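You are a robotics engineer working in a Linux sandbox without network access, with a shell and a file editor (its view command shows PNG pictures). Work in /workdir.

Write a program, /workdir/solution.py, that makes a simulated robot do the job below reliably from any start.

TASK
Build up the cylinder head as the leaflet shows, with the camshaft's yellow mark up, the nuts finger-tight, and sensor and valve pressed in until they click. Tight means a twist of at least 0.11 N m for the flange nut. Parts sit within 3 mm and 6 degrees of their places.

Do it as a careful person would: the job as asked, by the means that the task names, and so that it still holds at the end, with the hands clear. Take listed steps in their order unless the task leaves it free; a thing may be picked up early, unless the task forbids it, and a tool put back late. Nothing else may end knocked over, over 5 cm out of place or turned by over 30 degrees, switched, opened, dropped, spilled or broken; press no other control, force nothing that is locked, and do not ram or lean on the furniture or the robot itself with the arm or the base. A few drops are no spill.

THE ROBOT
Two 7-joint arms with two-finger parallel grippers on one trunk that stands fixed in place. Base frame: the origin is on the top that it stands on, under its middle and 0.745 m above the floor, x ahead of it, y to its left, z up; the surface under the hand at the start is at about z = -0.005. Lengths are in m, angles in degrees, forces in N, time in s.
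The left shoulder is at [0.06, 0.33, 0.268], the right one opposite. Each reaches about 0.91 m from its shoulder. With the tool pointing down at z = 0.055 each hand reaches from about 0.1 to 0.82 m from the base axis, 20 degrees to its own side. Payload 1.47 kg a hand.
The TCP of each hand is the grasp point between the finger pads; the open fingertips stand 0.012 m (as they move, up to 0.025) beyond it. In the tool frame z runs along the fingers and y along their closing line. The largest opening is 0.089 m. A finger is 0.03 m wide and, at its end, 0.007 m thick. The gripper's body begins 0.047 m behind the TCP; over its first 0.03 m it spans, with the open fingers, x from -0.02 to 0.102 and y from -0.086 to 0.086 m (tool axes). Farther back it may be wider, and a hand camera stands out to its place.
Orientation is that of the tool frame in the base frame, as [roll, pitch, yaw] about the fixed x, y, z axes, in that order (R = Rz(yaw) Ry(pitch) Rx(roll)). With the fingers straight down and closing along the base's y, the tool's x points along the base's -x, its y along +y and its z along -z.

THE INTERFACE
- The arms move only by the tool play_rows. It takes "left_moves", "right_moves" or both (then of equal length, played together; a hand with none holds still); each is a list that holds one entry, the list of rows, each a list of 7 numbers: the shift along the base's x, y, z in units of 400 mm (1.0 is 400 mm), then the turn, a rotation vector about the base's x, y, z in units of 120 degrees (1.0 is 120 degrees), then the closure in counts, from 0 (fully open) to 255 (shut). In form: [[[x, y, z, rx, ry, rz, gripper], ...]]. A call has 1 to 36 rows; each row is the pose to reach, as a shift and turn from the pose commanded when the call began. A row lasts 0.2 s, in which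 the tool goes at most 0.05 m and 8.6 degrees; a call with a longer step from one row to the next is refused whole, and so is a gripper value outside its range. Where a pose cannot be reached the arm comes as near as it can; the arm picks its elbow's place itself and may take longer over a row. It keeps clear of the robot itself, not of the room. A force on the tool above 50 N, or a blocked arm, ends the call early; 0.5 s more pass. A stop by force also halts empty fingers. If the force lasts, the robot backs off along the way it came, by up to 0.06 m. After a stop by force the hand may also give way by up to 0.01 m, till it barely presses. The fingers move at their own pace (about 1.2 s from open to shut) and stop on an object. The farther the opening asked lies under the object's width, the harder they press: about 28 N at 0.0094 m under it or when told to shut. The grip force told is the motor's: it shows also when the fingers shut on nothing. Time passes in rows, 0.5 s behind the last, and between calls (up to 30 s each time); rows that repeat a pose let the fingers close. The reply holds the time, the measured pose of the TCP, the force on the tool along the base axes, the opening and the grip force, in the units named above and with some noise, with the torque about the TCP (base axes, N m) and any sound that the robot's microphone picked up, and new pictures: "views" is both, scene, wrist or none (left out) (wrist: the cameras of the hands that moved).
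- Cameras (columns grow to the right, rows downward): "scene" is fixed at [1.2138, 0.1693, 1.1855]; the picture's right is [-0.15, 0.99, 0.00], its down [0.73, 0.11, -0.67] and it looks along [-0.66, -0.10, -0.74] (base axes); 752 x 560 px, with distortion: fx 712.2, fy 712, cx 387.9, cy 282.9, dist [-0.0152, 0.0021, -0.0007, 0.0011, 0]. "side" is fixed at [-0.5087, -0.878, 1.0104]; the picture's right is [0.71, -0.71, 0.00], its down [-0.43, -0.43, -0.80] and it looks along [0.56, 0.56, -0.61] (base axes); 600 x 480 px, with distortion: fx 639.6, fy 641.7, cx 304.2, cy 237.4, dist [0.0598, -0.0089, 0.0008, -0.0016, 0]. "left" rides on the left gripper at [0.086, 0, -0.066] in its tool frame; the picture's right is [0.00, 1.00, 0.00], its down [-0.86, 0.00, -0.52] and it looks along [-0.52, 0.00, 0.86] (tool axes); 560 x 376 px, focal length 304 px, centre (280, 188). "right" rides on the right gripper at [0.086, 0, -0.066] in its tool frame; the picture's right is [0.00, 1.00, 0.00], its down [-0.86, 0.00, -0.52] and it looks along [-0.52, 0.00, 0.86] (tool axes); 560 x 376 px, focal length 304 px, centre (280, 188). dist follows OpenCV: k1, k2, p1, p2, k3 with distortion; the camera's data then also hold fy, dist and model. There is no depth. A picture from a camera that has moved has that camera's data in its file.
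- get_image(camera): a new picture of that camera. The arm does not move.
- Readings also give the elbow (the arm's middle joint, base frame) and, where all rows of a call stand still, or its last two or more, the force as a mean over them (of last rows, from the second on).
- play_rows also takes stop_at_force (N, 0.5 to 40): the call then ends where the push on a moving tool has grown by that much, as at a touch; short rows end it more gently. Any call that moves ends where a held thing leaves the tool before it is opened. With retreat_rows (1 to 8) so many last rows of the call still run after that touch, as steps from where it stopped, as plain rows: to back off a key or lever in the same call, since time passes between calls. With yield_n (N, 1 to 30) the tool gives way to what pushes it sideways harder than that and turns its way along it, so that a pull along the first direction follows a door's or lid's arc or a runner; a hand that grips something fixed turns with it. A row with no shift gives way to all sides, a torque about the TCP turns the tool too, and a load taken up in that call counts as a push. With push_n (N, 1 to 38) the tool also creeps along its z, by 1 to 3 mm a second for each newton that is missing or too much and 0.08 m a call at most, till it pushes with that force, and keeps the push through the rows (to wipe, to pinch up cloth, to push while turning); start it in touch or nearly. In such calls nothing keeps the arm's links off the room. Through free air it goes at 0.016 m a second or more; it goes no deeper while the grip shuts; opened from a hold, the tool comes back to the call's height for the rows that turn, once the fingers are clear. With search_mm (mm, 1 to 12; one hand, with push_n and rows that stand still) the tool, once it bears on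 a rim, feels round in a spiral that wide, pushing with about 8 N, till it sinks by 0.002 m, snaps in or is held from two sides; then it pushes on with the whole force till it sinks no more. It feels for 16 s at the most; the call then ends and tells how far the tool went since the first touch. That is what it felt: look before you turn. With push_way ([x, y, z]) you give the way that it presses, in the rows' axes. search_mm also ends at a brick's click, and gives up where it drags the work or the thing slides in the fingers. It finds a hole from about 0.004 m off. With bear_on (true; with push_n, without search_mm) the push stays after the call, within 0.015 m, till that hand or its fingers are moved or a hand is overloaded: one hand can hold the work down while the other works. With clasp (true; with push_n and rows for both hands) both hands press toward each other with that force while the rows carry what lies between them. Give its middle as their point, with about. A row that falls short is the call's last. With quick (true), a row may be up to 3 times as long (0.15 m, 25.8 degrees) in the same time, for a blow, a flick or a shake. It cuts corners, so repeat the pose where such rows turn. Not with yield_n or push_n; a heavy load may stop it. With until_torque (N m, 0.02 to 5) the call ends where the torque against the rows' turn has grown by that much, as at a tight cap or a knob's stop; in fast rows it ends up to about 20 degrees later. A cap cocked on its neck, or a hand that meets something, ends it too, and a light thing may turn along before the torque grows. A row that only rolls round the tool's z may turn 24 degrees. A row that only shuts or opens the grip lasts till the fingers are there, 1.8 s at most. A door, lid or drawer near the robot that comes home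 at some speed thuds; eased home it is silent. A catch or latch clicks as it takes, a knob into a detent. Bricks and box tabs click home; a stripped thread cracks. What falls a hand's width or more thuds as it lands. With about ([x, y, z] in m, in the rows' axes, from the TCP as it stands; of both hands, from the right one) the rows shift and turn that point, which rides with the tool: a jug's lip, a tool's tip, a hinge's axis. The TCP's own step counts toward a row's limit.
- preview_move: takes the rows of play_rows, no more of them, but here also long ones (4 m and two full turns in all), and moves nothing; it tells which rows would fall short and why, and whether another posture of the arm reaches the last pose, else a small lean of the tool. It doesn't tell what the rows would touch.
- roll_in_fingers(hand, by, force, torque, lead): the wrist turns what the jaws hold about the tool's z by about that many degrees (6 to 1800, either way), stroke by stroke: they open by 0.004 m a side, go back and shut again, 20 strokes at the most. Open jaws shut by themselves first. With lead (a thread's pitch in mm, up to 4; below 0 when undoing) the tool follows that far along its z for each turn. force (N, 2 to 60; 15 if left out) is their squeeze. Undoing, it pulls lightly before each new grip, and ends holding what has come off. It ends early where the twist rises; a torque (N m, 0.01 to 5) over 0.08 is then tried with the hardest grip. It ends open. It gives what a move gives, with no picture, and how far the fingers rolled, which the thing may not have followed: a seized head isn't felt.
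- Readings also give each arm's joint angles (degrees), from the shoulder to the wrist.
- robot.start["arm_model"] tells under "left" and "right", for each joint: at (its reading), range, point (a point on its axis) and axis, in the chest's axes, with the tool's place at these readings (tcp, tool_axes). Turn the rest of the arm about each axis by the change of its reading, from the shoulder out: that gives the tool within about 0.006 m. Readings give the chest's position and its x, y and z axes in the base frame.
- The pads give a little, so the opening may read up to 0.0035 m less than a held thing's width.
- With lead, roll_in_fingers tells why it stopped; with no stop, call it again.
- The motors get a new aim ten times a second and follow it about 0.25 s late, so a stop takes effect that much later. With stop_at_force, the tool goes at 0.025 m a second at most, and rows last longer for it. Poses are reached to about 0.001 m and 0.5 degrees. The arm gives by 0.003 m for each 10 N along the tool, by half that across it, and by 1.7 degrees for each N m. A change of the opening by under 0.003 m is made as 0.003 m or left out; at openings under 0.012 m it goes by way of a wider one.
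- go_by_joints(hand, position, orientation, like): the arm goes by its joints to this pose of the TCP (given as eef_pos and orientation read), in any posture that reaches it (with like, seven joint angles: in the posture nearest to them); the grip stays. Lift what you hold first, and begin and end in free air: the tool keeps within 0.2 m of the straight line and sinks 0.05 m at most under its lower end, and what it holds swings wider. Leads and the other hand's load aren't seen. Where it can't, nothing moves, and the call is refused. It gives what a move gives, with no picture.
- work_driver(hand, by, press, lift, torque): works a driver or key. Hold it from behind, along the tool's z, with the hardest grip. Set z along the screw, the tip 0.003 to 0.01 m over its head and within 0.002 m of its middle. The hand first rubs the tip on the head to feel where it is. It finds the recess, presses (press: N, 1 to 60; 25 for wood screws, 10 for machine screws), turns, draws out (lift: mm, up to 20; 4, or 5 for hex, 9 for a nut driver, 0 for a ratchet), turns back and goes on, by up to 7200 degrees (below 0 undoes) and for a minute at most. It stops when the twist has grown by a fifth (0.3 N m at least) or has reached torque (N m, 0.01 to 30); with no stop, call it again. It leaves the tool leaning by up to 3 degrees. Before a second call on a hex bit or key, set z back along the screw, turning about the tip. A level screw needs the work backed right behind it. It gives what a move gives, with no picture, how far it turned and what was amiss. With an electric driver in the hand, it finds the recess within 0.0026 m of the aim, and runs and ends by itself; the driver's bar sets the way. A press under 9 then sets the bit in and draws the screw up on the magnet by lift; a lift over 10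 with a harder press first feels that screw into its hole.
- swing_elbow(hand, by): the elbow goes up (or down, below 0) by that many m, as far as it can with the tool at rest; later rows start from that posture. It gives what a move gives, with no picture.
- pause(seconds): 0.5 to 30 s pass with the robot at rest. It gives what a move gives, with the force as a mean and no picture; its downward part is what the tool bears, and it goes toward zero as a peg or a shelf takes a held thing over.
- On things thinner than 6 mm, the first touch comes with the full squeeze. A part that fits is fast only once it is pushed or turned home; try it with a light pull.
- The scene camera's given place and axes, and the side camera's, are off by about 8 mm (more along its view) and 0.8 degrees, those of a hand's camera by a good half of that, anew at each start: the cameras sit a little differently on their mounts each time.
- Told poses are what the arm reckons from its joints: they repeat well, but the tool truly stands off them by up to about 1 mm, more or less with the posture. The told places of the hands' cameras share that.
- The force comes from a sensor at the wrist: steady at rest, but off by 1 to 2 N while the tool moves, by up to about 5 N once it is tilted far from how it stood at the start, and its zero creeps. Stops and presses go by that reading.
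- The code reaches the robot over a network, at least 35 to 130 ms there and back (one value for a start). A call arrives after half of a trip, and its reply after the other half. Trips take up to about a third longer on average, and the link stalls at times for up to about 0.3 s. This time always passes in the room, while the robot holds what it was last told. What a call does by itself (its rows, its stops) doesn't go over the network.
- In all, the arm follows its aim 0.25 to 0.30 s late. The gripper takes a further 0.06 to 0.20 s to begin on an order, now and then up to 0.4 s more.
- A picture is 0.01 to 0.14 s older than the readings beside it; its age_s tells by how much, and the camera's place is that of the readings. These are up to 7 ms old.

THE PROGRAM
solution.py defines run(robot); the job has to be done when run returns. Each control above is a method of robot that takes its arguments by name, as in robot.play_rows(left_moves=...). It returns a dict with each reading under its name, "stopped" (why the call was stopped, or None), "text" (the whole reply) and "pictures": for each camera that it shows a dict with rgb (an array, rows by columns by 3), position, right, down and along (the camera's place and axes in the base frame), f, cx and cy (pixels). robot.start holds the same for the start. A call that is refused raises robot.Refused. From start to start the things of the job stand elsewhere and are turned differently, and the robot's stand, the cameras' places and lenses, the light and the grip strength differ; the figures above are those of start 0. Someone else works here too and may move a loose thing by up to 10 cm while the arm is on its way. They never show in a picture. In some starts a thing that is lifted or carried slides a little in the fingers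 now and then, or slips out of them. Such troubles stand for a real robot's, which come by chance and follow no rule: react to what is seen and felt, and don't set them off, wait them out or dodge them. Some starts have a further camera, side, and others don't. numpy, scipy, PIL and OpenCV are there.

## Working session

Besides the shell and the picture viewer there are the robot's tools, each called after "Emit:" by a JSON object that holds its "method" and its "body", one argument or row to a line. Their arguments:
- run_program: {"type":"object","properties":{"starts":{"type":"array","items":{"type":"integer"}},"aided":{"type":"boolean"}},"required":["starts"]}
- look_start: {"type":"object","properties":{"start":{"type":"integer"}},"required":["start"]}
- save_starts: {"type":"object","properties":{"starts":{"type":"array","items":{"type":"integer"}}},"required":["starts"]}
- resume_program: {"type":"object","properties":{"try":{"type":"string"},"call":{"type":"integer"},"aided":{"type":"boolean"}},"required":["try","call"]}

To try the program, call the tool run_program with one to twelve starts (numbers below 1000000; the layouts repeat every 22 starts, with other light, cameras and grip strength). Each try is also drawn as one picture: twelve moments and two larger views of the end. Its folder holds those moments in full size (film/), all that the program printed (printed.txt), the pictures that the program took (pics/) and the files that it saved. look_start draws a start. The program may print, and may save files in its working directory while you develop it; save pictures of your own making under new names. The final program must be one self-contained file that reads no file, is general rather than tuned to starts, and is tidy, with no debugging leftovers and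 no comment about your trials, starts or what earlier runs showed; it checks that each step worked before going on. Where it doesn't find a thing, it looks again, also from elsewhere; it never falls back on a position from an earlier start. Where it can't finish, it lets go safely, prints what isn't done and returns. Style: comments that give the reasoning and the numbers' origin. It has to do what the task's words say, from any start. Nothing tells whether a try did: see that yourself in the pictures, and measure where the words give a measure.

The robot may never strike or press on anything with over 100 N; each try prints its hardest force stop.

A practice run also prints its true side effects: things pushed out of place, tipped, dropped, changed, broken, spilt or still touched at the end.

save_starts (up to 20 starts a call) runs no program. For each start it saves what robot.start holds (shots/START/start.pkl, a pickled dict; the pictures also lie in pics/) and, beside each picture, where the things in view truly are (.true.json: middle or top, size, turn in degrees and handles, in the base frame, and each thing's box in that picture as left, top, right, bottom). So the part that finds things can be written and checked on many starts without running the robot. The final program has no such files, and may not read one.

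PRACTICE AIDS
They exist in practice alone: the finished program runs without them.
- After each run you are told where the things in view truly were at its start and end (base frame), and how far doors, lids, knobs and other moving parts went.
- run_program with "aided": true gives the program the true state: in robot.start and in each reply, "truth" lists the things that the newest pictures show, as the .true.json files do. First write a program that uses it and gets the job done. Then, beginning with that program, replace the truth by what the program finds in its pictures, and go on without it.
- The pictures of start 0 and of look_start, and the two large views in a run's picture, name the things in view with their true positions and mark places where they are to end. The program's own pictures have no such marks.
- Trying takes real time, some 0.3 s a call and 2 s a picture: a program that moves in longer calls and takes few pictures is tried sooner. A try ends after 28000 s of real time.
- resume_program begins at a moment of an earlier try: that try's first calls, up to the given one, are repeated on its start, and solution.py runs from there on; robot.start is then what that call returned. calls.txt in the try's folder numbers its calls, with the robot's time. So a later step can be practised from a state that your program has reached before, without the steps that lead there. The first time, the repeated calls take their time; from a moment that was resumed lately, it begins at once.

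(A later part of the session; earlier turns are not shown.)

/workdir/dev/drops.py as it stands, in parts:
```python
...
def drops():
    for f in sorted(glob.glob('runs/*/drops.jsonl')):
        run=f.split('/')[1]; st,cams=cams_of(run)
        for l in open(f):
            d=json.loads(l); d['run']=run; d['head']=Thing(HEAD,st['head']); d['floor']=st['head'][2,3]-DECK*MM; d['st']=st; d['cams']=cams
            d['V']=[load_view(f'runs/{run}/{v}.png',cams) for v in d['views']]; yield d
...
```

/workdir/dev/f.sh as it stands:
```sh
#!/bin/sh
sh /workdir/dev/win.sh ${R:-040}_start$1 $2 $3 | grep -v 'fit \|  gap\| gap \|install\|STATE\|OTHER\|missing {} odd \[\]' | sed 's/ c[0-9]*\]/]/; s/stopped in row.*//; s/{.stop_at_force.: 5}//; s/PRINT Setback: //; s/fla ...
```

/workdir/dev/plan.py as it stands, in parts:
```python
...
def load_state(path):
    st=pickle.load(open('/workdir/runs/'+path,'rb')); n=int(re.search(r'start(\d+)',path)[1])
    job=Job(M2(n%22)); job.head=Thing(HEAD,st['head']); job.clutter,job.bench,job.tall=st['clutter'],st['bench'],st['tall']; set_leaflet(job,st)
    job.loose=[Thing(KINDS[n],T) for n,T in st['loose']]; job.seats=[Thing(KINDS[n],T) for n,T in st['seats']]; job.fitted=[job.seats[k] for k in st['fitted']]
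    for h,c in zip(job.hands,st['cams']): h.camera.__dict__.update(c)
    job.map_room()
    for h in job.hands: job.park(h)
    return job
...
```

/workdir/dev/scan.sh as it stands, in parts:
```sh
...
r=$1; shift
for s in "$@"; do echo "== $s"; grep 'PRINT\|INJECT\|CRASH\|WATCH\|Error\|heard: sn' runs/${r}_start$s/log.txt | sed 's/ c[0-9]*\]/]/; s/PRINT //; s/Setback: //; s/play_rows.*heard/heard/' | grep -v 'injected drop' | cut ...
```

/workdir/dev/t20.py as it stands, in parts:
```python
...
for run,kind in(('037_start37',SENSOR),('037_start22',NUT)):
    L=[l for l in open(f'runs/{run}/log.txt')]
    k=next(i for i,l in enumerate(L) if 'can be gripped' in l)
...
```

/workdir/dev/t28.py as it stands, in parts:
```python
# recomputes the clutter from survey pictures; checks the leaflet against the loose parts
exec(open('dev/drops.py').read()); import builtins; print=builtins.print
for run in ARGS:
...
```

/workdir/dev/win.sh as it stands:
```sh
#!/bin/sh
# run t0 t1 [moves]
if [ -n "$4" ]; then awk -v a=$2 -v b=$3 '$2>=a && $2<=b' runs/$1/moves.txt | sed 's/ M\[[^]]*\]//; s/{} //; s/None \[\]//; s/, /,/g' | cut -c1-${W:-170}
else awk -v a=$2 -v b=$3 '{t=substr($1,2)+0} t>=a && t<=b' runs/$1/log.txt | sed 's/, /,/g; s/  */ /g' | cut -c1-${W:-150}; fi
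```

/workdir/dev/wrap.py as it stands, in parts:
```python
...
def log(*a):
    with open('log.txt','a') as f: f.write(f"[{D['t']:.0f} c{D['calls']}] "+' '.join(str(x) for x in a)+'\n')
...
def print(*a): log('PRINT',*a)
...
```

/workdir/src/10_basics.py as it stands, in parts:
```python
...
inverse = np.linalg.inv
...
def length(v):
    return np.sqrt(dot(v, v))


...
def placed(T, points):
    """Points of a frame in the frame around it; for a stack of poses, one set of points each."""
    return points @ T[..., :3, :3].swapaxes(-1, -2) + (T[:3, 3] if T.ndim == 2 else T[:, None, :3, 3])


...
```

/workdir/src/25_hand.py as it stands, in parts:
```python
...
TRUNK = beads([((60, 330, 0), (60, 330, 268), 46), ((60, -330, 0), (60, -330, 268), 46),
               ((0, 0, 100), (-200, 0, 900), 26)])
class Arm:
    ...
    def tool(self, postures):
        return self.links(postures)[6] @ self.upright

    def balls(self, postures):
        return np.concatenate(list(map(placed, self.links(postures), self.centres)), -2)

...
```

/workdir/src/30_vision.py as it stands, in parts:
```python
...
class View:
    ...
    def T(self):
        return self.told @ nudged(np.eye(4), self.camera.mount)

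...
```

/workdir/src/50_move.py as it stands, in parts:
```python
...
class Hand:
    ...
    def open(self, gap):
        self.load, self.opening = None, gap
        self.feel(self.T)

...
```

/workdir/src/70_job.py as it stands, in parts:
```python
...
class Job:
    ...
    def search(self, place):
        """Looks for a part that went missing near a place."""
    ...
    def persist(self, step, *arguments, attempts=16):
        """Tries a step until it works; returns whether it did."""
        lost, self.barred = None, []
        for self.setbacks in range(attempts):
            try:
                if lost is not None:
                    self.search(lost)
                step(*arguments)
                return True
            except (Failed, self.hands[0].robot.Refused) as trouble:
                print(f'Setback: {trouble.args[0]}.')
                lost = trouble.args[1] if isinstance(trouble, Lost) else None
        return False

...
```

```bash
cd /workdir; for s in 110 115 116 118 119 123 125 127 128 129 130 131; do echo "== $s snaps $(grep -c 'heard: snap' runs/041_start$s/log.txt) $(grep END runs/041_start$s/log.txt)"; grep "PRINT\|CRASH" runs/041_start$s/log.txt | sed 's/ c[0-9]*\]/]/; s/PRINT //; s/Setback: //' | uniq -f1 -c | cut -c5-120; done
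```

```text
== 110 snaps 2 [2612 c1107] END cpu 170
  1 [251] the fingers did not meet the inlet tappet as expected.
  1 [2612] The cylinder head is built up.
== 115 snaps 2 [2685 c1105] END cpu 176
  1 [311] the fingers did not meet the inlet tappet as expected.
  1 [2239] the flange nut is not where it was seen.
  1 [2685] The cylinder head is built up.
== 116 snaps 2 [2549 c1034] END cpu 153
  1 [720] the fingers did not meet the bearing cap as expected.
  1 [2549] The cylinder head is built up.
== 118 snaps 2 [2901 c1274] END cpu 237
  1 [254] the inlet tappet slipped out of the fingers.
  1 [618] the exhaust tappet slipped out of the fingers.
  1 [2044] the flange nut slipped out of the fingers.
  1 [2574] the sensor slipped out of the fingers.
  2 [2827] the valve did not click.
  1 [2901] The cylinder head is built up.
== 119 snaps 2 [2510 c1016] END cpu 123
  1 [219] the fingers did not meet the inlet tappet as expected.
  1 [2510] The cylinder head is built up.
== 123 snaps 2 [2817 c1186] END cpu 185
  1 [613] the camshaft lies otherwise than it seemed.
  2 [641] the camshaft has shifted in the fingers.
  3 [1643] the flange nut slipped out of the fingers.
  1 [2728] the place is out of reach.
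  1 [2817] The cylinder head is built up.
== 125 snaps 0 [1556 c922] END cpu 197
  1 [372] the inlet tappet slipped out of the fingers.
  1 [794] the camshaft lies otherwise than it seemed.
  1 [814] the camshaft slipped out of the fingers.
  4 [866] the camshaft lies otherwise than it seemed.
  1 [1054] the camshaft is not where it was seen.
  1 [1096] the camshaft lies otherwise than it seemed.
  1 [1147] the camshaft is not where it was seen.
  6 [1186] the camshaft lies otherwise than it seemed.
  1 [1550] the camshaft is not where it was seen.
  1 [1556] Not done: 1 x camshaft, 3 x bearing cap, 6 x flange nut, 1 x sensor, 1 x valve
== 127 snaps 0 [1316 c609] END cpu 434
  1 [311] the inlet tappet slipped out of the fingers.
  2 [615] there is no clear way.
  2 [689] the arm cannot go straight there.
 12 [754] there is no clear way.
  1 [1316] Not done: 1 x exhaust tappet, 1 x camshaft, 3 x bearing cap, 6 x flange nut, 1 x sensor, 1 x valve
== 128 snaps 2 [2320 c917] END cpu 108
  1 [774] the camshaft does not lie in its bearings with the mark up.
  1 [2320] The cylinder head is built up.
== 129 snaps 2 [3117 c1369] END cpu 266
  1 [311] the fingers did not meet the inlet tappet as expected.
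  1 [367] the inlet tappet slipped out of the fingers.
  3 [937] the bearing cap slipped out of the fingers.
  1 [1708] the flange nut slipped out of the fingers.
  1 [3117] The cylinder head is built up.
== 130 snaps 2 [2683 c1132] END cpu 177
  3 [748] the camshaft lies otherwise than it seemed.
  1 [869] the camshaft has shifted in the fingers.
  1 [1977] the fingers did not meet the flange nut as expected.
  1 [2683] The cylinder head is built up.
== 131 snaps 2 [2715 c1140] END cpu 194
  1 [749] the bearing cap slipped out of the fingers.
  1 [2203] the sensor slipped out of the fingers.
  1 [2505] the valve slipped out of the fingers.
  1 [2715] The cylinder head is built up.
```

```bash
cd /workdir; export R=041; sh dev/f.sh 125 740 1560 | grep -v "play_rows" | head -70; sh dev/f.sh 130 715 1000;  sh dev/f.sh 123 590 800; sh dev/f.sh 128 690 880
```

```text
[740] rec exhaust v084 tilt 0 true share 0.72 moved [-0.2,0.3,0.0] 0.0 deg 
[763] brought yaw -89 lean 0 off [-0.1,-0.5,0.1] J [36.0,-7.0,5.0,141.0,1.0,46.0,-48.0]
[784] pick camshaft [137.7,-76.9,15.4] left yaw -77 lean 6 w 31.0 open 38.0
[794] rec camshaft v091 tilt 88 true share 0.58 moved [-0.2,0.8,-0.0] 8.5 deg mark -2.1
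[794] the camshaft lies otherwise than it seemed.
[794] pick camshaft [137.4,-76.1,15.4] left yaw -76 lean 20 w 22.8 open 34.8
[802] rec camshaft v092 tilt 88 true share 0.63 moved [-0.0,-0.1,-0.2] 0.8 deg mark -2.9
[813] lay_down [515.1,76.0,29.7] yaw 90 lean -20
[814] the camshaft slipped out of the fingers.
[814] search [137.6,-76.4,106.4]
[833] CHANGE v087 v094 4 4 [322.5,-74.4,182.0] score 0.09 true []
[853] pick camshaft [190.9,-62.4,14.6] right yaw -78 lean 4 w 31.0 open 43.0
[866] rec camshaft v101 tilt 88 true share 0.59 moved [0.9,-0.2,0.2] 175.3 deg mark 179.4
[866] the camshaft lies otherwise than it seemed.
[866] pick camshaft [191.8,-62.6,14.8] right yaw -79 lean 21 w 22.8 open 29.8
[875] rec camshaft v102 tilt 88 true share 0.70 moved [-0.2,-0.1,0.5] 1.4 deg mark -179.2
[886] lay_down [515.7,73.6,31.5] yaw 88 lean 21
[920] pick camshaft [508.2,80.0,13.5] left yaw -90 lean 0 w 22.8 open 34.8
[941] rec camshaft v104 tilt 88 true share 0.69 moved [2.1,-0.3,0.5] 4.3 deg mark 135.2
[952] lay_down [316.3,271.6,32.1] yaw -122 lean 40
[970] pick camshaft [310.0,280.0,20.5] left yaw -120 lean 8 w 22.8 open 34.8
[975] rec camshaft v106 tilt 88 true share 0.61 moved [-7.6,4.2,-5.4] 31.4 deg mark 130.8
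[975] the camshaft lies otherwise than it seemed.
[975] pick camshaft [302.4,284.2,15.1] left yaw -121 lean 0 w 22.8 open 34.8
[981] rec camshaft v107 tilt 88 true share 0.65 moved [-0.0,0.6,-0.1] 3.8 deg mark 127.0
[992] lay_down [316.3,271.6,32.1] yaw -122 lean 40
[1005] pick camshaft [310.0,280.0,20.5] left yaw -120 lean -8 w 22.8 open 34.8
[1011] rec camshaft v109 tilt 88 true share 0.48 moved [-8.9,3.6,-4.0] 124.3 deg mark -33.5
[1011] the camshaft lies otherwise than it seemed.
[1011] pick camshaft [301.1,283.6,16.5] left yaw -121 lean 20 w 22.8 open 34.8
[1017] rec camshaft v110 tilt 88 true share 0.62 moved [0.2,0.7,-1.0] 165.7 deg mark 132.2
[1017] the camshaft lies otherwise than it seemed.
[1017] pick camshaft [301.3,284.3,15.4] left yaw -121 lean 8 w 22.8 open 29.8
[1024] rec camshaft v111 tilt 88 true share 0.68 moved [0.2,0.1,0.3] 0.1 deg mark 132.2
[1034] lay_down [318.5,272.9,33.5] yaw -122 lean 41
[1048] pick camshaft [310.0,280.0,20.4] left yaw -120 lean 8 w 22.8 open 34.8
[1054] rec camshaft v113 tilt 89 true share 0.24 moved [-8.7,5.2,-6.6] 149.5 deg mark -118.3
[1054] the camshaft is not where it was seen.
[1054] search [301.3,285.2,13.8]
[1070] pick camshaft [298.9,287.5,15.8] right yaw 58 lean 4 w 31.0 open 43.0
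[1096] rec camshaft v118 tilt 88 true share 0.55 moved [-0.3,0.2,-0.2] 144.1 deg mark 140.6
[1096] the camshaft lies otherwise than it seemed.
[1096] pick camshaft [298.7,287.7,15.6] right yaw 58 lean -8 w 22.8 open 34.8
[1102] rec camshaft v119 tilt 88 true share 0.54 moved [0.1,-0.2,-0.6] 0.7 deg mark 139.9
[1114] lay_down [318.6,273.1,33.5] yaw 58 lean -41
[1128] pick camshaft [310.0,280.0,20.5] left yaw -120 lean 8 w 22.8 open 34.8
[1147] rec camshaft v121 tilt 90 true share 0.10 moved [-5.0,3.7,0.4] 18.0 deg mark 82.7
[1147] the camshaft is not where it was seen.
[1147] search [305.0,283.7,20.9]
[1163] pick camshaft [289.3,292.4,14.8] right yaw 58 lean 8 w 31.0 open 43.0
[1186] rec camshaft v126 tilt 88 true share 0.62 moved [-0.2,-0.1,0.2] 163.5 deg mark 164.7
[1186] the camshaft lies otherwise than it seemed.
[1186] pick camshaft [289.1,292.4,15.0] right yaw -122 lean 10 w 22.8 open 34.8
[1196] rec camshaft v127 tilt 88 true share 0.67 moved [0.6,0.4,-0.5] 0.6 deg mark 164.1
[1207] lay_down [502.5,284.1,31.0] yaw 88 lean 30
[1224] pick camshaft [510.0,280.0,17.9] left yaw 90 lean -8 w 22.8 open 34.8
[1245] rec camshaft v129 tilt 88 true share 0.69 moved [2.6,0.2,-3.7] 8.6 deg mark 133.3
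[1257] lay_down [356.1,349.0,33.3] yaw -122 lean -41
[1280] pick camshaft [350.0,360.0,20.2] left yaw 60 lean 0 w 22.8 open 29.8
[1288] rec camshaft v131 tilt 87 true share 0.40 moved [-10.3,4.6,-6.9] 166.0 deg mark -109.2
[1288] the camshaft lies otherwise than it seemed.
[1288] pick camshaft [339.7,364.6,13.3] left yaw 58 lean 0 w 22.8 open 34.8
[1294] rec camshaft v132 tilt 87 true share 0.60 moved [0.0,0.2,0.5] 117.9 deg mark 132.9
[1294] the camshaft lies otherwise than it seemed.
[1294] pick camshaft [339.7,364.8,13.8] left yaw -123 lean 8 w 22.8 open 29.8
[1304] rec camshaft v133 tilt 88 true share 0.62 moved [0.7,0.3,1.7] 11.3 deg mark 121.6
[1315] lay_down [318.5,272.9,33.4] yaw -122 lean 41
[1328] pick camshaft [310.0,280.0,20.3] left yaw -120 lean -8 w 22.8 open 34.8
[1334] rec camshaft v135 tilt 88 true share 0.55 moved [-4.3,2.2,-4.8] 9.6 deg mark 83.3
[1345] lay_down [316.1,269.0,33.3] yaw -122 lean -41
[736] pick camshaft [121.2,-12.5,9.3] left yaw 84 lean 20 w 22.8 open 29.8
[748] rec camshaft v085 tilt 88 true share 0.66 moved [1.1,-0.2,1.0] 4.6 deg mark -5.5
[748] the camshaft lies otherwise than it seemed.
[748] pick camshaft [122.3,-12.7,10.4] left yaw -96 lean 20 w 22.8 open 34.8
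[761] rec camshaft v086 tilt 88 true share 0.62 moved [-0.4,-0.2,0.7] 1.5 deg mark -4.1
[772] lay_down [544.9,276.1,25.1] yaw 90 lean -20
[805] pick camshaft [550.0,280.0,10.9] left yaw -90 lean 6 w 31.0 open 43.0
[817] rec camshaft v088 tilt 89 true share 0.59 moved [1.7,-0.3,-1.5] 8.5 deg mark -13.9
[817] the camshaft lies otherwise than it seemed.
[817] pick camshaft [551.7,279.7,9.5] left yaw -91 lean 0 w 22.8 open 34.8
[823] rec camshaft v089 tilt 89 true share 0.66 moved [-0.1,0.0,-0.5] 19.5 deg mark 5.5
[823] the camshaft lies otherwise than it seemed.
[823] pick camshaft [551.6,279.8,9.0] left yaw -91 lean -10 w 31.0 open 43.0
[829] rec camshaft v090 tilt 88 true share 0.62 moved [0.2,-0.2,0.7] 1.4 deg mark 6.9
[869] the camshaft has shifted in the fingers.
[869] lay_down [550.0,231.4,25.1] yaw -90 lean -7
[890] pick camshaft [550.0,280.0,10.9] left yaw 90 lean 0 w 31.0 open 43.0
[898] rec camshaft v093 tilt 87 true share 0.56 moved [0.7,3.0,-2.0] 11.2 deg mark -11.3
[934] play_rows  z 142.7 F [0.1,-0.1,-6.3] 
[934] brought yaw -91 lean 2 off [0.0,0.4,1.2] J [21.0,-20.0,1.0,152.0,4.0,47.0,-71.0]
[960] pick cap [344.4,-346.6,3.9] right yaw -151 lean 0 w 18.0 open 30.0
[975] rec cap v101 tilt 0 true share 0.62 moved [-0.7,0.0,0.0] 0.1 deg 
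[999] play_rows  z 172.8 F [-0.1,-0.2,1.4] 
[999] brought yaw -1 lean 0 off [0.3,-0.1,0.4] J [55.0,21.0,3.0,98.0,-1.0,61.0,59.0]

[601] pick camshaft [177.4,-170.3,15.8] left yaw 87 lean 10 w 22.8 open 34.8
[613] rec camshaft v074 tilt 88 true share 0.55 moved [-1.2,-1.2,0.4] 13.6 deg mark -13.2
[613] the camshaft lies otherwise than it seemed.
[613] pick camshaft [176.2,-171.5,16.2] left yaw -94 lean 13 w 31.0 open 38.0
[622] rec camshaft v075 tilt 88 true share 0.65 moved [0.4,1.8,-1.2] 8.1 deg mark -5.2
[641] the camshaft has shifted in the fingers.
[641] lay_down [494.3,319.8,29.2] yaw -60 lean -5
[656] play_rows  z 30.1 F [-0.3,-1.1,-2.3] 
[660] pick camshaft [470.0,360.0,17.0] left yaw -60 lean 9 w 31.0 open 43.0
[665] rec camshaft v078 tilt 88 true share 0.62 moved [0.4,-0.5,-1.4] 8.8 deg mark 3.6
[697] the camshaft has shifted in the fingers.
[697] lay_down [446.8,398.8,31.1] yaw 120 lean 9
[707] play_rows  z 41.7 F [-0.7,-0.5,-6.2] 
[712] pick camshaft [470.0,360.0,17.0] left yaw -60 lean 3 w 31.0 open 38.0
[720] rec camshaft v081 tilt 88 true share 0.52 moved [0.7,1.8,-2.3] 0.7 deg mark -3.1
[747] brought yaw -89 lean 2 off [0.7,-0.1,-1.4] J [104.0,-0.0,-60.0,132.0,2.0,47.0,-45.0]
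[774] pick cap [397.4,-355.4,10.0] right yaw 61 lean 0 w 18.0 open 30.0
[792] rec cap v089 tilt 0 true share 0.74 moved [0.7,-0.1,0.0] 0.2 deg 

[696] lay_down [388.0,435.9,28.0] yaw 30 lean -10
[720] pick camshaft [390.0,440.0,13.2] left yaw 30 lean 5 w 31.0 open 43.0
[725] rec camshaft v082 tilt 88 true share 0.54 moved [2.2,-3.5,-2.0] 1.3 deg mark 5.6
[765] brought yaw -89 lean 2 off [0.1,0.4,-1.3] J [46.0,-2.0,-9.0,135.0,2.0,46.0,-53.0]
[774] the camshaft does not lie in its bearings with the mark up.
[774] pick camshaft [400.0,25.6,133.2] left yaw -89 lean 0 w 31.0 open 43.0
[780] rec camshaft v086 tilt 90 true share 0.49 moved [0.6,-3.9,1.2] 0.8 deg mark -0.7
[797] play_rows  z 145.3 F [-0.1,0.5,-5.4] 
[797] brought yaw -89 lean 0 off [0.1,-0.3,1.5] J [52.0,-2.0,-15.0,133.0,-0.0,48.0,-51.0]
[823] pick cap [325.3,-231.4,6.2] right yaw -116 lean 0 w 18.0 open 30.0
[838] rec cap v094 tilt 0 true share 0.65 moved [-0.2,-0.5,0.0] 0.1 deg 
[871] play_rows  z 175.0 F [-0.5,0.1,0.4] 
[871] brought yaw -179 lean 0 off [-0.4,0.4,0.3] J [38.0,7.0,9.0,118.0,-1.0,55.0,-134.0]
[875] pick cap [456.4,-223.6,6.2] right yaw -54 lean 0 w 18.0 open 30.0
```

```bash
cd /workdir; export R=041; sh dev/win.sh 041_start127 585 830 | cut -c1-210 | uniq -f2 -c | head -50; R=040 sh dev/win.sh 040_start39 560 660 | cut -c1-250 | head -20
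```

```text
      1 [588 c332] refused go_by_joints it found no way there; nothing from [36.0,-25.0,-4.0,132.0,-2.0,73.0,122.0] to [-14.0,-22.0,1.0,164.0,0.0,81.0,0.0]
      1 [590 c333] refused go_by_joints it found no way there; nothing from [11.0,-23.0,-2.0,148.0,-1.0,77.0,61.0] to [-14.0,-22.0,1.0,164.0,0.0,81.0,0.0]
      1 [593 c334] refused go_by_joints it found no way there; nothing from [-2.0,-22.0,-0.0,156.0,-0.0,79.0,30.0] to [-14.0,-22.0,1.0,164.0,0.0,81.0,0.0]
      1 [594 c335] refused go_by_joints it found no way there; nothing from [-8.0,-22.0,-0.0,160.0,0.0,80.0,15.0] to [-14.0,-22.0,1.0,164.0,0.0,81.0,0.0]
      1 [595 c336] refused go_by_joints it found no way there; nothing from [-11.0,-22.0,0.0,162.0,0.0,80.0,8.0] to [-14.0,-22.0,1.0,164.0,0.0,81.0,0.0]
      1 [596 c337] refused go_by_joints it found no way there; nothing from [-11.0,-22.0,-1.0,163.0,-0.0,81.0,4.0] to [-14.0,-22.0,1.0,164.0,0.0,81.0,0.0]
      1 [597 c338] refused go_by_joints it found no way there; nothing from [-0.0,-22.0,11.0,154.0,18.0,89.0,14.0] to [-14.0,-22.0,1.0,164.0,0.0,81.0,0.0]
      1 [598 c339] refused go_by_joints it found no way there; nothing from [-6.0,-22.0,5.0,159.0,9.0,85.0,7.0] to [-14.0,-22.0,1.0,164.0,0.0,81.0,0.0]
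      1 [600 c340] refused go_by_joints it found no way there; nothing from [-10.0,-22.0,2.0,161.0,5.0,83.0,4.0] to [-14.0,-22.0,1.0,164.0,0.0,81.0,0.0]
      1 [600 c341] refused go_by_joints it found no way there; nothing from [-11.0,-22.0,0.0,162.0,2.0,82.0,2.0] to [-14.0,-22.0,1.0,164.0,0.0,81.0,0.0]
      1 [601 c342] refused go_by_joints it found no way there; nothing from [-12.0,-22.0,-0.0,163.0,1.0,82.0,2.0] to [-14.0,-22.0,1.0,164.0,0.0,81.0,0.0]
      1 [602 c343] refused go_by_joints it found no way there; nothing from [-12.0,-22.0,-1.0,164.0,1.0,81.0,1.0] to [-14.0,-22.0,1.0,164.0,0.0,81.0,0.0]
      1 [604 c344] refused go_by_joints it found no way there; nothing from [-13.0,-30.0,-1.0,160.0,-0.0,93.0,1.0] to [-14.0,-22.0,1.0,164.0,0.0,81.0,0.0]
      1 [605 c345] refused go_by_joints it found no way there; nothing from [-12.0,-26.0,-1.0,162.0,0.0,87.0,1.0] to [-14.0,-22.0,1.0,164.0,0.0,81.0,0.0]
      1 [606 c346] refused go_by_joints it found no way there; nothing from [-12.0,-24.0,-1.0,163.0,-0.0,84.0,1.0] to [-14.0,-22.0,1.0,164.0,0.0,81.0,0.0]
      1 [607 c347] refused go_by_joints it found no way there; nothing from [-12.0,-23.0,-1.0,163.0,-0.0,82.0,1.0] to [-14.0,-22.0,1.0,164.0,0.0,81.0,0.0]
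      1 [608 c348] refused go_by_joints it found no way there; nothing from [-12.0,-22.0,-1.0,164.0,0.0,82.0,1.0] to [-14.0,-22.0,1.0,164.0,0.0,81.0,0.0]
      1 [609 c349] refused go_by_joints it found no way there; nothing from [-12.0,-22.0,-1.0,164.0,0.0,81.0,1.0] to [-14.0,-22.0,1.0,164.0,0.0,81.0,0.0]
      1 [610 c350] refused go_by_joints it found no way there; nothing from [-14.0,-36.0,0.0,153.0,0.0,105.0,0.0] to [-14.0,-22.0,1.0,164.0,0.0,81.0,0.0]
      1 [611 c351] refused go_by_joints it found no way there; nothing from [-14.0,-29.0,0.0,158.0,0.0,93.0,0.0] to [-14.0,-22.0,1.0,164.0,0.0,81.0,0.0]
      1 [612 c352] refused go_by_joints it found no way there; nothing from [-14.0,-25.0,0.0,161.0,0.0,87.0,0.0] to [-14.0,-22.0,1.0,164.0,0.0,81.0,0.0]
      1 [613 c353] refused go_by_joints it found no way there; nothing from [-14.0,-24.0,0.0,162.0,0.0,84.0,0.0] to [-14.0,-22.0,1.0,164.0,0.0,81.0,0.0]
      1 [614 c354] refused go_by_joints it found no way there; nothing from [-14.0,-23.0,0.0,163.0,0.0,82.0,0.0] to [-14.0,-22.0,1.0,164.0,0.0,81.0,0.0]
      1 [615 c355] refused go_by_joints it found no way there; nothing from [-14.0,-22.0,0.0,163.0,0.0,82.0,0.0] to [-14.0,-22.0,1.0,164.0,0.0,81.0,0.0]
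      1 [615 c355] PRINT Setback: there is no clear way.
      1 [615 c355] install exhaust tappet [324.0,141.8,109.5]
      1 [615 c355] pick exhaust tappet [150.1,350.6,11.5] left yaw -1 lean -41 w 25.7 open 37.7
      1 [643 c356] refused go_by_joints it found no way there; nothing from [-14.0,-22.0,0.0,163.0,0.0,82.0,0.0] to [-6.0,-24.0,2.0,165.0,-3.0,80.0,-4.0]
      1 [643 c356] refused go_by_joints it found no way there; nothing from [-14.0,-22.0,0.0,163.0,0.0,82.0,0.0] to [-10.0,-23.0,1.0,164.0,-1.0,81.0,-2.0]
      1 [645 c357] refused go_by_joints it found no way there; nothing from [-12.0,-23.0,1.0,164.0,-0.0,81.0,-1.0] to [-10.0,-23.0,1.0,164.0,-1.0,81.0,-2.0]
      1 [646 c358] refused go_by_joints it found no way there; nothing from [-12.0,-23.0,2.0,164.0,-0.0,81.0,-2.0] to [-10.0,-23.0,1.0,164.0,-1.0,81.0,-2.0]
      2 [647 c359] refused go_by_joints it found no way there; nothing from [-11.0,-23.0,2.0,164.0,-1.0,81.0,-2.0] to [-10.0,-23.0,1.0,164.0,-1.0,81.0,-2.0]
      1 [649 c361] refused go_by_joints it found no way there; nothing from [-14.0,-30.0,0.0,159.0,0.0,94.0,0.0] to [-6.0,-24.0,2.0,165.0,-3.0,80.0,-4.0]
      1 [650 c362] refused go_by_joints it found no way there; nothing from [-11.0,-27.0,2.0,162.0,-1.0,87.0,-2.0] to [-6.0,-24.0,2.0,165.0,-3.0,80.0,-4.0]
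      1 [651 c363] refused go_by_joints it found no way there; nothing from [-9.0,-25.0,3.0,163.0,-1.0,84.0,-4.0] to [-6.0,-24.0,2.0,165.0,-3.0,80.0,-4.0]
      1 [652 c364] refused go_by_joints it found no way there; nothing from [-9.0,-24.0,4.0,164.0,-2.0,82.0,-4.0] to [-6.0,-24.0,2.0,165.0,-3.0,80.0,-4.0]
      1 [652 c364] refused go_by_joints it found no way there; nothing from [-9.0,-24.0,4.0,164.0,-2.0,82.0,-4.0] to [-7.0,-24.0,2.0,164.0,-2.0,81.0,-4.0]
      1 [652 c364] refused go_by_joints it found no way there; nothing from [-9.0,-24.0,4.0,164.0,-2.0,82.0,-4.0] to [-7.0,-24.0,2.0,164.0,-2.0,82.0,-4.0]
      1 [652 c364] refused go_by_joints it found no way there; nothing from [-9.0,-24.0,4.0,164.0,-2.0,82.0,-4.0] to [-7.0,-32.0,3.0,161.0,-2.0,92.0,-5.0]
      1 [653 c365] refused go_by_joints it found no way there; nothing from [-8.0,-28.0,4.0,162.0,-2.0,87.0,-5.0] to [-7.0,-32.0,3.0,161.0,-2.0,92.0,-5.0]
      1 [654 c366] refused go_by_joints it found no way there; nothing from [-8.0,-30.0,4.0,161.0,-2.0,90.0,-5.0] to [-7.0,-32.0,3.0,161.0,-2.0,92.0,-5.0]
      3 [654 c366] refused go_by_joints it found no way there; nothing from [-8.0,-30.0,4.0,161.0,-2.0,90.0,-5.0] to [-7.0,-31.0,3.0,161.0,-2.0,91.0,-5.0]
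      1 [656 c368] refused go_by_joints it found no way there; nothing from [-13.0,-36.0,-0.0,152.0,0.0,106.0,1.0] to [-6.0,-24.0,2.0,165.0,-3.0,80.0,-4.0]
      1 [658 c369] refused go_by_joints it found no way there; nothing from [-10.0,-30.0,2.0,158.0,-1.0,93.0,-2.0] to [-6.0,-24.0,2.0,165.0,-3.0,80.0,-4.0]
      1 [659 c370] refused go_by_joints it found no way there; nothing from [-9.0,-27.0,3.0,162.0,-2.0,87.0,-3.0] to [-6.0,-24.0,2.0,165.0,-3.0,80.0,-4.0]
      1 [660 c371] refused go_by_joints it found no way there; nothing from [-8.0,-26.0,3.0,163.0,-2.0,83.0,-4.0] to [-6.0,-24.0,2.0,165.0,-3.0,80.0,-4.0]
      1 [661 c372] refused go_by_joints it found no way there; nothing from [-8.0,-25.0,4.0,164.0,-2.0,82.0,-4.0] to [-6.0,-24.0,2.0,165.0,-3.0,80.0,-4.0]
      1 [661 c372] refused go_by_joints it found no way there; nothing from [-8.0,-25.0,4.0,164.0,-2.0,82.0,-4.0] to [-6.0,-24.0,2.0,164.0,-3.0,81.0,-4.0]
      1 [661 c372] PRINT Setback: there is no clear way.
      1 [661 c372] install exhaust tappet [324.0,141.8,109.5]
[562 c320] play_rows {'stop_at_force': 5} z 151.2 F [-0.1,0.0,-0.3] stopped in row 6 (left hand): the force on the tool changed by as much
[568 c321] play_rows {'push_n': 7,'search_mm': 4} z 137.5 F [-0.4,-0.3,0.5] stopped in row 1 (left hand): it sank and bears again,or is held from
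[568 c321] brought yaw -91 lean 0 off [-1.6,-0.2,0.2] J [46.0,-7.0,2.0,141.0,-0.0,45.0,-40.0]
[573 c326] STATE 7 cpu 72
[573 c326] install exhaust tappet [324.3,142.3,109.5]
[573 c326] pick exhaust tappet [149.9,351.4,11.5] left yaw 14 lean -40 w 25.7 open 37.7
[611 c333] recognise exhaust tappet v071 tilt 0 true ([0.4,0.3,-0.5],0) share 0.66 moved [-0.2,-0.7,0.0] 0.0 deg 
[612 c335] preview left hand would fall short: row 1,2,3,4,5,6,7,8,9,10,11,12,13,14,15,16 (row 1: the arm would meet the robot's body; short by 0.005 
[612 c335] PRINT Setback: the arm cannot go straight there.
[612 c335] install exhaust tappet [324.3,142.3,109.5]
[612 c335] pick exhaust tappet [149.6,350.7,11.5] left yaw 14 lean -39 w 25.7 open 37.7
[646 c340] recognise exhaust tappet v072 tilt 0 true ([-0.2,0.2,-0.5],0) share 0.64 moved [0.6,0.1,0.0] 0.0 deg 
[656 c348] fit exhaust tappet ['v073'] share 0.35 px 308 moved [-4.8,-0.9,-0.9] 9.5 deg
[656 c348] gap 0.0256
[656 c348] lay_down [503.2,56.3,29.5] yaw -106 lean -39
```

```bash
cd /workdir; grep -h "pick\|Setback\|preview" runs/041_start127/log.txt | awk '{split($1,a,"["); if(a[2]>560) print}' | cut -c1-200 | uniq -f2 -c | head -40; sed -n '/^# The arms. columns/,$p' src/25_hand.py; grep -h "refused" runs/041_*/log.txt | wc -l; grep -c refused runs/041_*/log.txt
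```

```text
      1 [615 c355] PRINT Setback: there is no clear way.
      1 [615 c355] pick exhaust tappet [150.1, 350.6, 11.5] left yaw -1 lean -41 w 25.7 open 37.7
      1 [661 c372] PRINT Setback: there is no clear way.
      1 [661 c372] pick exhaust tappet [150.1, 350.6, 11.5] left yaw -1 lean -40 w 25.7 open 37.7
      1 [689 c378]    preview left hand would fall short: row 1, 2, 3, 4, 5, 6, 7, 8, 9, 10, 11, 12, 13, 14, 15 (row 1: the arm would meet the robot's body; short by 0.005 m and 0.0 degrees; another posture o
      1 [689 c378] PRINT Setback: the arm cannot go straight there.
      1 [689 c378] pick exhaust tappet [150.8, 350.2, 11.5] left yaw 29 lean -42 w 25.7 open 37.7
      1 [711 c385]    preview left hand would fall short: row 1, 2, 3, 4, 5, 6, 7, 8, 9, 10, 11, 12, 13, 14, 15 (row 1: the arm would meet the robot's body; short by 0.004 m and 0.0 degrees; another posture o
      1 [711 c385] PRINT Setback: the arm cannot go straight there.
      1 [711 c385] pick exhaust tappet [150.7, 350.0, 11.5] left yaw 59 lean -41 w 25.7 open 37.7
      1 [754 c396] PRINT Setback: there is no clear way.
      1 [754 c396] pick exhaust tappet [150.7, 350.0, 11.5] left yaw 59 lean -42 w 25.8 open 37.8
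      1 [796 c407] PRINT Setback: there is no clear way.
      1 [796 c407] pick exhaust tappet [150.7, 350.0, 11.5] left yaw 74 lean -43 w 25.7 open 37.7
      1 [831 c411] PRINT Setback: there is no clear way.
      1 [831 c411] pick exhaust tappet [150.7, 350.0, 11.5] right yaw -31 lean -20 w 25.7 open 37.7
      1 [900 c435] PRINT Setback: there is no clear way.
      1 [900 c435] pick exhaust tappet [150.7, 350.0, 11.5] right yaw -31 lean -20 w 25.7 open 37.7
      1 [944 c453] PRINT Setback: there is no clear way.
      1 [944 c453] pick exhaust tappet [150.7, 350.0, 11.5] right yaw -31 lean -23 w 25.7 open 37.7
      1 [985 c472] PRINT Setback: there is no clear way.
      1 [985 c472] pick exhaust tappet [150.7, 350.0, 11.5] left yaw 59 lean -43 w 25.8 open 32.8
      1 [1058 c501] PRINT Setback: there is no clear way.
      1 [1058 c501] pick exhaust tappet [150.7, 350.0, 11.5] right yaw -31 lean -21 w 25.7 open 37.7
      1 [1122 c525] PRINT Setback: there is no clear way.
      1 [1122 c525] pick exhaust tappet [150.7, 350.0, 11.5] right yaw -31 lean -22 w 25.7 open 37.7
      1 [1172 c547] PRINT Setback: there is no clear way.
      1 [1172 c547] pick exhaust tappet [150.7, 350.0, 11.5] right yaw -31 lean -28 w 25.7 open 37.7
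      1 [1207 c564] PRINT Setback: there is no clear way.
      1 [1207 c564] pick exhaust tappet [150.7, 350.0, 11.5] right yaw -31 lean -29 w 25.7 open 32.7
      1 [1248 c581] PRINT Setback: there is no clear way.
      1 [1248 c581] pick exhaust tappet [150.7, 350.0, 11.5] left yaw -31 lean -33 w 25.7 open 37.7
      1 [1310 c607] PRINT Setback: there is no clear way.
# The arms' columns, and the camera post that leans back between them.
TRUNK = beads([((60, 330, 0), (60, 330, 268), 46), ((60, -330, 0), (60, -330, 268), 46),
               ((0, 0, 100), (-200, 0, 900), 26)])


class Arm:
    """An arm's kinematics, from the joint axes that the robot reports. Postures are in degrees."""

    # For each link, capsules round the right arm as it points straight up, from its shoulder.
    LINKS = (
        [((0, 0, 0), (0, 20, 0), 50)],
        [((0, 68, 0), (0, 68, 90), 46), ((0, 68, 90), (0, 0, 150), 42)],
        [((0, 0, 150), (0, 0, 230), 45), ((0, 0, 230), (52, 0, 293), 45)],
        [((52, -65, 293), (-10, -65, 345), 44), ((-10, -65, 345), (-25, 0, 410), 40)],
        [((-25, 0, 410), (-25, 0, 490), 42), ((-25, 0, 490), (-25, -60, 560), 26),
         ((-25, -60, 560), (-25, -55, 636), 32)],
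        [((-25, -20, 636), (-101, 0, 636), 42), ((-101, 0, 636), (-101, 0, 720), 42)])
    # The same for the hand, in the tool's frame: body, knuckles, camera and the fingertips' edges.
    HAND = (((0, 0, -95), (0, 0, -160), 45), ((0, -45, -45), (0, 45, -45), 25),
            ((30, 0, -110), (92, 0, -82), 22), *(((x, -16, 23), (x, 16, 23), 0) for x in (-14, 14)))

    def __init__(self, start, side):
        model = start['arm_model'][side]
        chest = frame(start['chest position'], start['chest axes'])
        self.range = np.array(model['range'])
        self.axis, self.point = unit(model['axis'] @ chest[:3, :3].T), placed(chest, model['point'])
        # All is referred to the posture in which every joint reads zero.
        links = self.links(-np.array(model['at']))
        self.axis = apply(links[:, :3, :3], self.axis)
        self.point = apply(links[:, :3, :3], self.point) + links[:, :3, 3]
        self.upright = links[6] @ chest @ frame(model['tcp'], model['tool_axes'])
        self.shoulder, self.outward = self.point[1], np.sign(self.point[1, 1])
        centres, radii = zip(*map(beads, self.LINKS))
        self.centres = [self.shoulder + c * [1, -self.outward, 1] for c in centres]
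        self.centres.append(placed(self.upright, beads(self.HAND)[0]))
        self.radii = np.concatenate([*radii, beads(self.HAND)[1]])
        self.link = np.repeat(range(7), [len(c) for c in self.centres])

    def links(self, postures):
        """How each link has moved from the zero posture, for one posture or a stack."""
        moved = [np.eye(4)]
        for axis, point, angles in zip(self.axis, self.point, np.radians(postures).T):
            R = turn(axis, angles)
            moved.append(moved[-1] @ pose(point - R @ point, R))
        return np.array(moved[1:])

    def tool(self, postures):
        return self.links(postures)[6] @ self.upright

    def balls(self, postures):
        return np.concatenate(list(map(placed, self.links(postures), self.centres)), -2)

    def sweep(self, a, b):
        """How far any part from the elbow on moves between two postures."""
        return length(self.balls(a) - self.balls(b))[self.link > 1].max()

    def postures(self, T):
        """Postures that reach a tool pose: for each angle of the last joint, in closed form."""
        a, shoulder, elbow, wrist = self.axis, *self.point[1::2]
        last = T @ inverse(self.upright)
        q7 = np.radians(np.arange(-170, 171))
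        R6 = last[:3, :3] @ turn(a[6], -q7)
        reach = placed(last, self.point[6]) + R6 @ (wrist - self.point[6]) - shoulder
        # The distance from shoulder to wrist sets the elbow.
        upper, fore = length(elbow - shoulder), length(wrist - elbow)
        bend = (upper**2 + fore**2 - dot(reach, reach)) / (2 * upper * fore)
        q4 = angle_about(a[3], wrist - elbow, shoulder - elbow) - np.arccos(bend.clip(-1, 1))
        q4 = (q4 + np.pi / 2) % (2 * np.pi) - np.pi / 2
        R4 = turn(a[3], q4)
        bent, aim = unit(elbow - shoulder + R4 @ (wrist - elbow)), unit(reach)
        normal = unit(np.cross(bent, aim))
        aimed = turn(normal, angle_about(normal, bent, aim))
        # The arm then swivels about that line until the fifth and sixth axes are square.
        a5, a6 = apply(aimed, R4 @ a[4]), R6 @ a[5]
        fixed = dot(aim, a5) * dot(aim, a6)
        c, s = dot(a5, a6) - fixed, dot(np.cross(aim, a5), a6)
        square = -fixed / np.maximum(np.hypot(c, s), 1e-9)
        found = []
        for branch, side in itertools.product((1, -1), repeat=2):
            R3 = turn(aim, np.arctan2(s, c) + branch * np.arccos(square.clip(-1, 1))) @ aimed
            R56, a2 = (R3 @ R4).swapaxes(1, 2) @ R6, side * unit(np.cross(a[0], R3 @ a[2]))
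            found.append(np.c_[
                angle_about(a[0], a[1], a2), angle_about(a2, a[2], R3 @ a[2]),
                -angle_about(a[2], a[1], apply(R3.swapaxes(1, 2), a2)), q4,
                angle_about(a[4], a[5], R56 @ a[5]), -angle_about(a[5], a[4], a[4] @ R56), q7,
            ][(abs(bend) < 1) & (abs(square) < 1)])
        q = np.degrees(np.concatenate(found))
        # Postures with the wrist turned over are left out: the controller does not always find them.
        return q[((q > self.range[:, 0] + 6) & (q < self.range[:, 1] - 6)).all(1)
                 & (abs(q[:, 4]) < 100) & (q[:, 5] > 0)]

    def strain(self, postures, T):
        """How awkward postures are. Best is the arm facing its work, with the elbow up, the wrist
        bent the usual way and all joints far from their stops."""
        q1, q2, q3, q4, q5, q6, q7 = postures.T
        facing = -self.outward * heading(T[:3, 3] - self.shoulder)
        return (0.3 * (abs(q1 - facing) + abs(q3) + abs(q5)) + 2 * abs(q3 * np.sin(np.radians(q2)))
                + 3 * np.maximum([20 - q6, 35 - q4, q4 - 165, abs(q7) - 150], 0).sum(0))


326
runs/041_start110/log.txt:0
runs/041_start115/log.txt:2
runs/041_start116/log.txt:0
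runs/041_start118/log.txt:3
runs/041_start119/log.txt:1
runs/041_start123/log.txt:0
runs/041_start125/log.txt:0
runs/041_start127/log.txt:317
runs/041_start128/log.txt:1
runs/041_start129/log.txt:2
runs/041_start130/log.txt:0
runs/041_start131/log.txt:0
```

```bash
cd /workdir; cat > dev/t30.py <<'E'
exec(open('dev/drops.py').read()); import builtins; print=builtins.print
run='041_start127'; job=load_state(run+'/state07.pkl'); H={h.side:h for h in job.hands}; seen=set(); side='left'
def gaps(h,q):
    arm=h.arm; b=arm.balls(q); out=[]
    for nm,own,(c,r) in (('trunk',arm.link>2,TRUNK),('other',arm.link>2,(h.other.arm.balls(h.other.resting),h.other.arm.radii)),('self',arm.link>4,(b[arm.link<2],arm.radii[arm.link<2])),('up',arm.link>3,(b[arm.link==2],arm.radii[arm.link==2])),('fore',arm.link==4,(b[arm.link<2],arm.radii[arm.link<2]))):
        d=length(b[:,None]-c)-r-arm.radii[:,None]; d[~own]=9; i,j=np.unravel_index(d.argmin(),d.shape)
        if d[i,j]<.06: out.append(f'{nm} {d[i,j]*1e3:.0f} L{arm.link[i]} tool{(placed(inverse(arm.tool(q)),b[i])*1e3).round().astype(int).tolist()} r{arm.radii[i]*1e3:.0f} vs {(c[j]*1e3).round().astype(int).tolist()} in tool {(placed(inverse(arm.tool(q)),c[j])*1e3).round().astype(int).tolist()}')
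    return out
for l in open(f'runs/{run}/log.txt'):
    m=re.search(r'pick .* (left|right) ',l)
    if m: side=m[1]
    m=re.search(r'refused.*from (\[.*\]) to (\[.*\])',l)
    if m:
        a,b=np.array(eval(m[1])),np.array(eval(m[2]))
        if abs(a-b).max()<=1 and tuple((b/8).round()) not in seen:
            seen.add(tuple((b/8).round())); T=H[side].arm.tool(b); print(l[:5],side[0],b.astype(int).tolist(),(T[:3,3]*1e3).round().astype(int).tolist(),'|',' ; '.join(gaps(H[side],b)).replace(', ',','))
E
timeout 100 python dev/t30.py | cut -c1-260; grep -h "^36[89] \|^37[3-9] \|^38[3-6] " runs/041_start127/moves.txt | cut -c1-200
```

```text
[614  l [-14, -22, 1, 164, 0, 81, 0] [156, 353, 105] | trunk 27 L6 tool[-14,0,23] r0 vs [60,330,89] in tool [-62,1,78] ; up 54 L4 tool[-299,0,-282] r42 vs [1,314,559] in tool [-427,0,-223]
[647  l [-10, -23, 1, 164, -1, 81, -2] [159, 351, 107] | trunk 30 L6 tool[-14,16,23] r0 vs [60,330,89] in tool [-64,9,80] ; up 54 L4 tool[-299,11,-282] r42 vs [-5,317,558] in tool [-426,16,-223]
[654  l [-7, -31, 3, 161, -2, 91, -5] [161, 350, 150] | trunk 30 L6 tool[-14,16,23] r0 vs [60,330,149] in tool [-75,21,67] ; up 54 L4 tool[-300,26,-243] r42 vs [-45,314,546] in tool [-415,39,-163]
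[748  l [-29, -28, -6, 163, 6, 85, 10] [166, 363, 128] | trunk 35 L6 tool[-14,-16,23] r0 vs [60,330,119] in tool [-68,-53,70] ; up 54 L4 tool[-296,-52,-266] r42 vs [-23,290,551] in tool [-416,-82,-199]
[785  l [-36, -27, -6, 165, 8, 81, 12] [166, 370, 113] | trunk 38 L6 tool[-14,-16,23] r0 vs [60,330,119] in tool [-74,-66,55] ; up 54 L4 tool[-292,-62,-282] r42 vs [-13,283,552] in tool [-415,-99,-224]
[790  l [-37, -31, -6, 163, 8, 87, 13] [166, 371, 138] | trunk 38 L6 tool[-14,-16,23] r0 vs [60,330,119] in tool [-57,-68,73] ; up 54 L4 tool[-294,-68,-259] r42 vs [-28,270,546] in tool [-409,-105,-188]
[796  l [-36, -30, -7, 164, 8, 86, 13] [163, 366, 131] | trunk 33 L6 tool[-14,-16,23] r0 vs [60,330,119] in tool [-56,-67,65] ; up 54 L4 tool[-293,-68,-262] r42 vs [-26,275,547] in tool [-410,-106,-194]
[826  l [-37, -29, -7, 165, 8, 84, 14] [161, 367, 123] | trunk 31 L6 tool[-14,-16,23] r0 vs [60,330,119] in tool [-59,-68,58] ; up 54 L4 tool[-291,-73,-270] r42 vs [-21,277,549] in tool [-410,-113,-206]
[829  l [-37, -35, -7, 160, 8, 94, 16] [166, 370, 170] | trunk 38 L6 tool[-14,-16,23] r0 vs [60,330,149] in tool [-53,-71,73] ; up 54 L4 tool[-289,-83,-231] r42 vs [-44,259,538] in tool [-394,-124,-146]
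[923  r [74, 44, 2, 76, 22, 56, 94] [168, 340, 109] | trunk 34 L6 tool[0,45,-45] r25 vs [60,330,149] in tool [-96,63,-7] ; other 51 L6 tool[0,0,-117] r45 vs [69,348,268] in tool [-139,42,-118] ; up 54 L4 tool[18,262,-373] r42 vs [125,-98,443] in tool [57,398,-
[928  r [74, 45, 2, 74, 22, 57, 95] [168, 345, 111] | trunk 32 L6 tool[0,45,-45] r25 vs [60,330,149] in tool [-93,69,-6] ; other 50 L6 tool[0,0,-117] r45 vs [69,348,268] in tool [-136,49,-116] ; up 54 L4 tool[23,264,-370] r42 vs [126,-95,438] in tool [64,399,-
[1058 l [-39, -22, -6, 164, 9, 80, 11] [164, 373, 106] | trunk 37 L6 tool[-14,-16,23] r0 vs [60,330,89] in tool [-54,-69,73] ; up 54 L4 tool[-293,-57,-286] r42 vs [9,295,559] in tool [-417,-93,-230]
[1195 r [76, 44, -4, 78, 37, 56, 84] [170, 342, 106] | trunk 37 L6 tool[-14,16,23] r0 vs [60,330,89] in tool [-70,68,56] ; up 54 L4 tool[-28,262,-373] r42 vs [122,-97,443] in tool [5,398,-387]
[1195 r [76, 44, -4, 78, 36, 57, 84] [169, 337, 104] | trunk 35 L6 tool[-14,16,23] r0 vs [60,330,89] in tool [-73,61,55] ; up 54 L4 tool[-28,264,-370] r42 vs [122,-97,443] in tool [4,400,-381]
[1231 r [74, 44, -2, 78, 35, 56, 84] [177, 339, 105] | trunk 43 L6 tool[-14,16,23] r0 vs [60,330,89] in tool [-78,68,59] ; up 54 L4 tool[-28,262,-373] r42 vs [128,-99,443] in tool [3,398,-386]
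[1231 r [74, 44, -2, 77, 35, 57, 85] [176, 341, 112] | trunk 42 L6 tool[-14,16,23] r0 vs [60,330,89] in tool [-71,70,64] ; up 54 L4 tool[-23,264,-370] r42 vs [128,-99,443] in tool [9,401,-380]
368 656.5 go_by_joints left {} p[159.3, 352.6, 218.7] o[-179.8, 42.2, 14.0] F[0.2, 0.2, 0.9] M[-0.01, -0.08, 0.0] g0.0376 J[-13, -36, 0, 152, 0, 106, 1] None []
369 657.7 go_by_joints left {} p[166.5, 352.3, 160.1] o[-179.4, 41.7, 7.2] F[0.1, 0.4, 1.1] M[-0.05, -0.1, 0.05] g0.0376 J[-10, -30, 2, 158, -1, 93, -2] None []
373 685.2 play_rows left {} p[161.5, 350.5, 111.7] o[-179.8, 41.3, -0.2] F[0.2, 0.5, 0.9] M[-0.07, -0.09, 0.05] g0.0376 J[-8, -25, 4, 164, -2, 82, -4] None []
374 686.3 play_rows left {'stop_at_force': 5} p[163.4, 350.7, 106.0] o[180.0, 40.2, -0.8] F[0.2, 0.5, 0.9] M[-0.08, -0.08, 0.04] g0.0376 J[-8, -25, 4, 165, -2, 80, -4] None []
375 687.2 play_rows left {} p[163.5, 350.7, 106.1] o[-180.0, 40.1, -0.8] F[0.2, 0.6, 0.9] M[-0.08, -0.08, 0.04] g0.0376 J[-8, -25, 4, 165, -2, 80, -4] None []
376 688.0 play_rows left {} p[163.5, 350.7, 106.0] o[-180.0, 40.1, -0.8] F[0.3, 0.6, 0.9] M[-0.09, -0.08, 0.05] g0.0376 J[-8, -25, 4, 165, -2, 80, -4] None []
377 689.0 play_rows left {} p[165.1, 349.2, 105.0] o[-179.9, 39.4, -1.2] F[0.1, 0.4, 0.8] M[-0.05, -0.09, 0.03] g0.0376 J[-7, -25, 4, 165, -2, 79, -4] None []
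379 705.8 play_rows left {} p[165.1, 349.3, 105.1] o[-179.9, 39.4, -1.2] F[0.0, 0.5, 0.6] M[-0.07, -0.08, 0.04] g0.0376 J[-7, -25, 4, 165, -2, 79, -4] None []
383 709.6 play_rows left {} p[162.7, 356.4, 104.8] o[-179.6, 41.8, 29.1] F[0.0, 0.1, 0.8] M[0.03, -0.09, 0.01] g0.0376 J[-16, -22, -7, 164, 2, 80, 6] None []
384 710.6 play_rows left {} p[163.3, 357.4, 104.9] o[179.8, 41.6, 28.7] F[-0.1, 0.5, 0.9] M[-0.02, -0.11, 0.04] g0.0376 J[-17, -22, -7, 164, 2, 80, 6] None []
386 741.6 play_rows left {} p[163.2, 357.3, 104.9] o[179.8, 41.6, 28.7] F[0.0, 0.6, 0.7] M[-0.03, -0.08, 0.05] g0.0376 J[-17, -22, -7, 164, 2, 80, 6] None []
```

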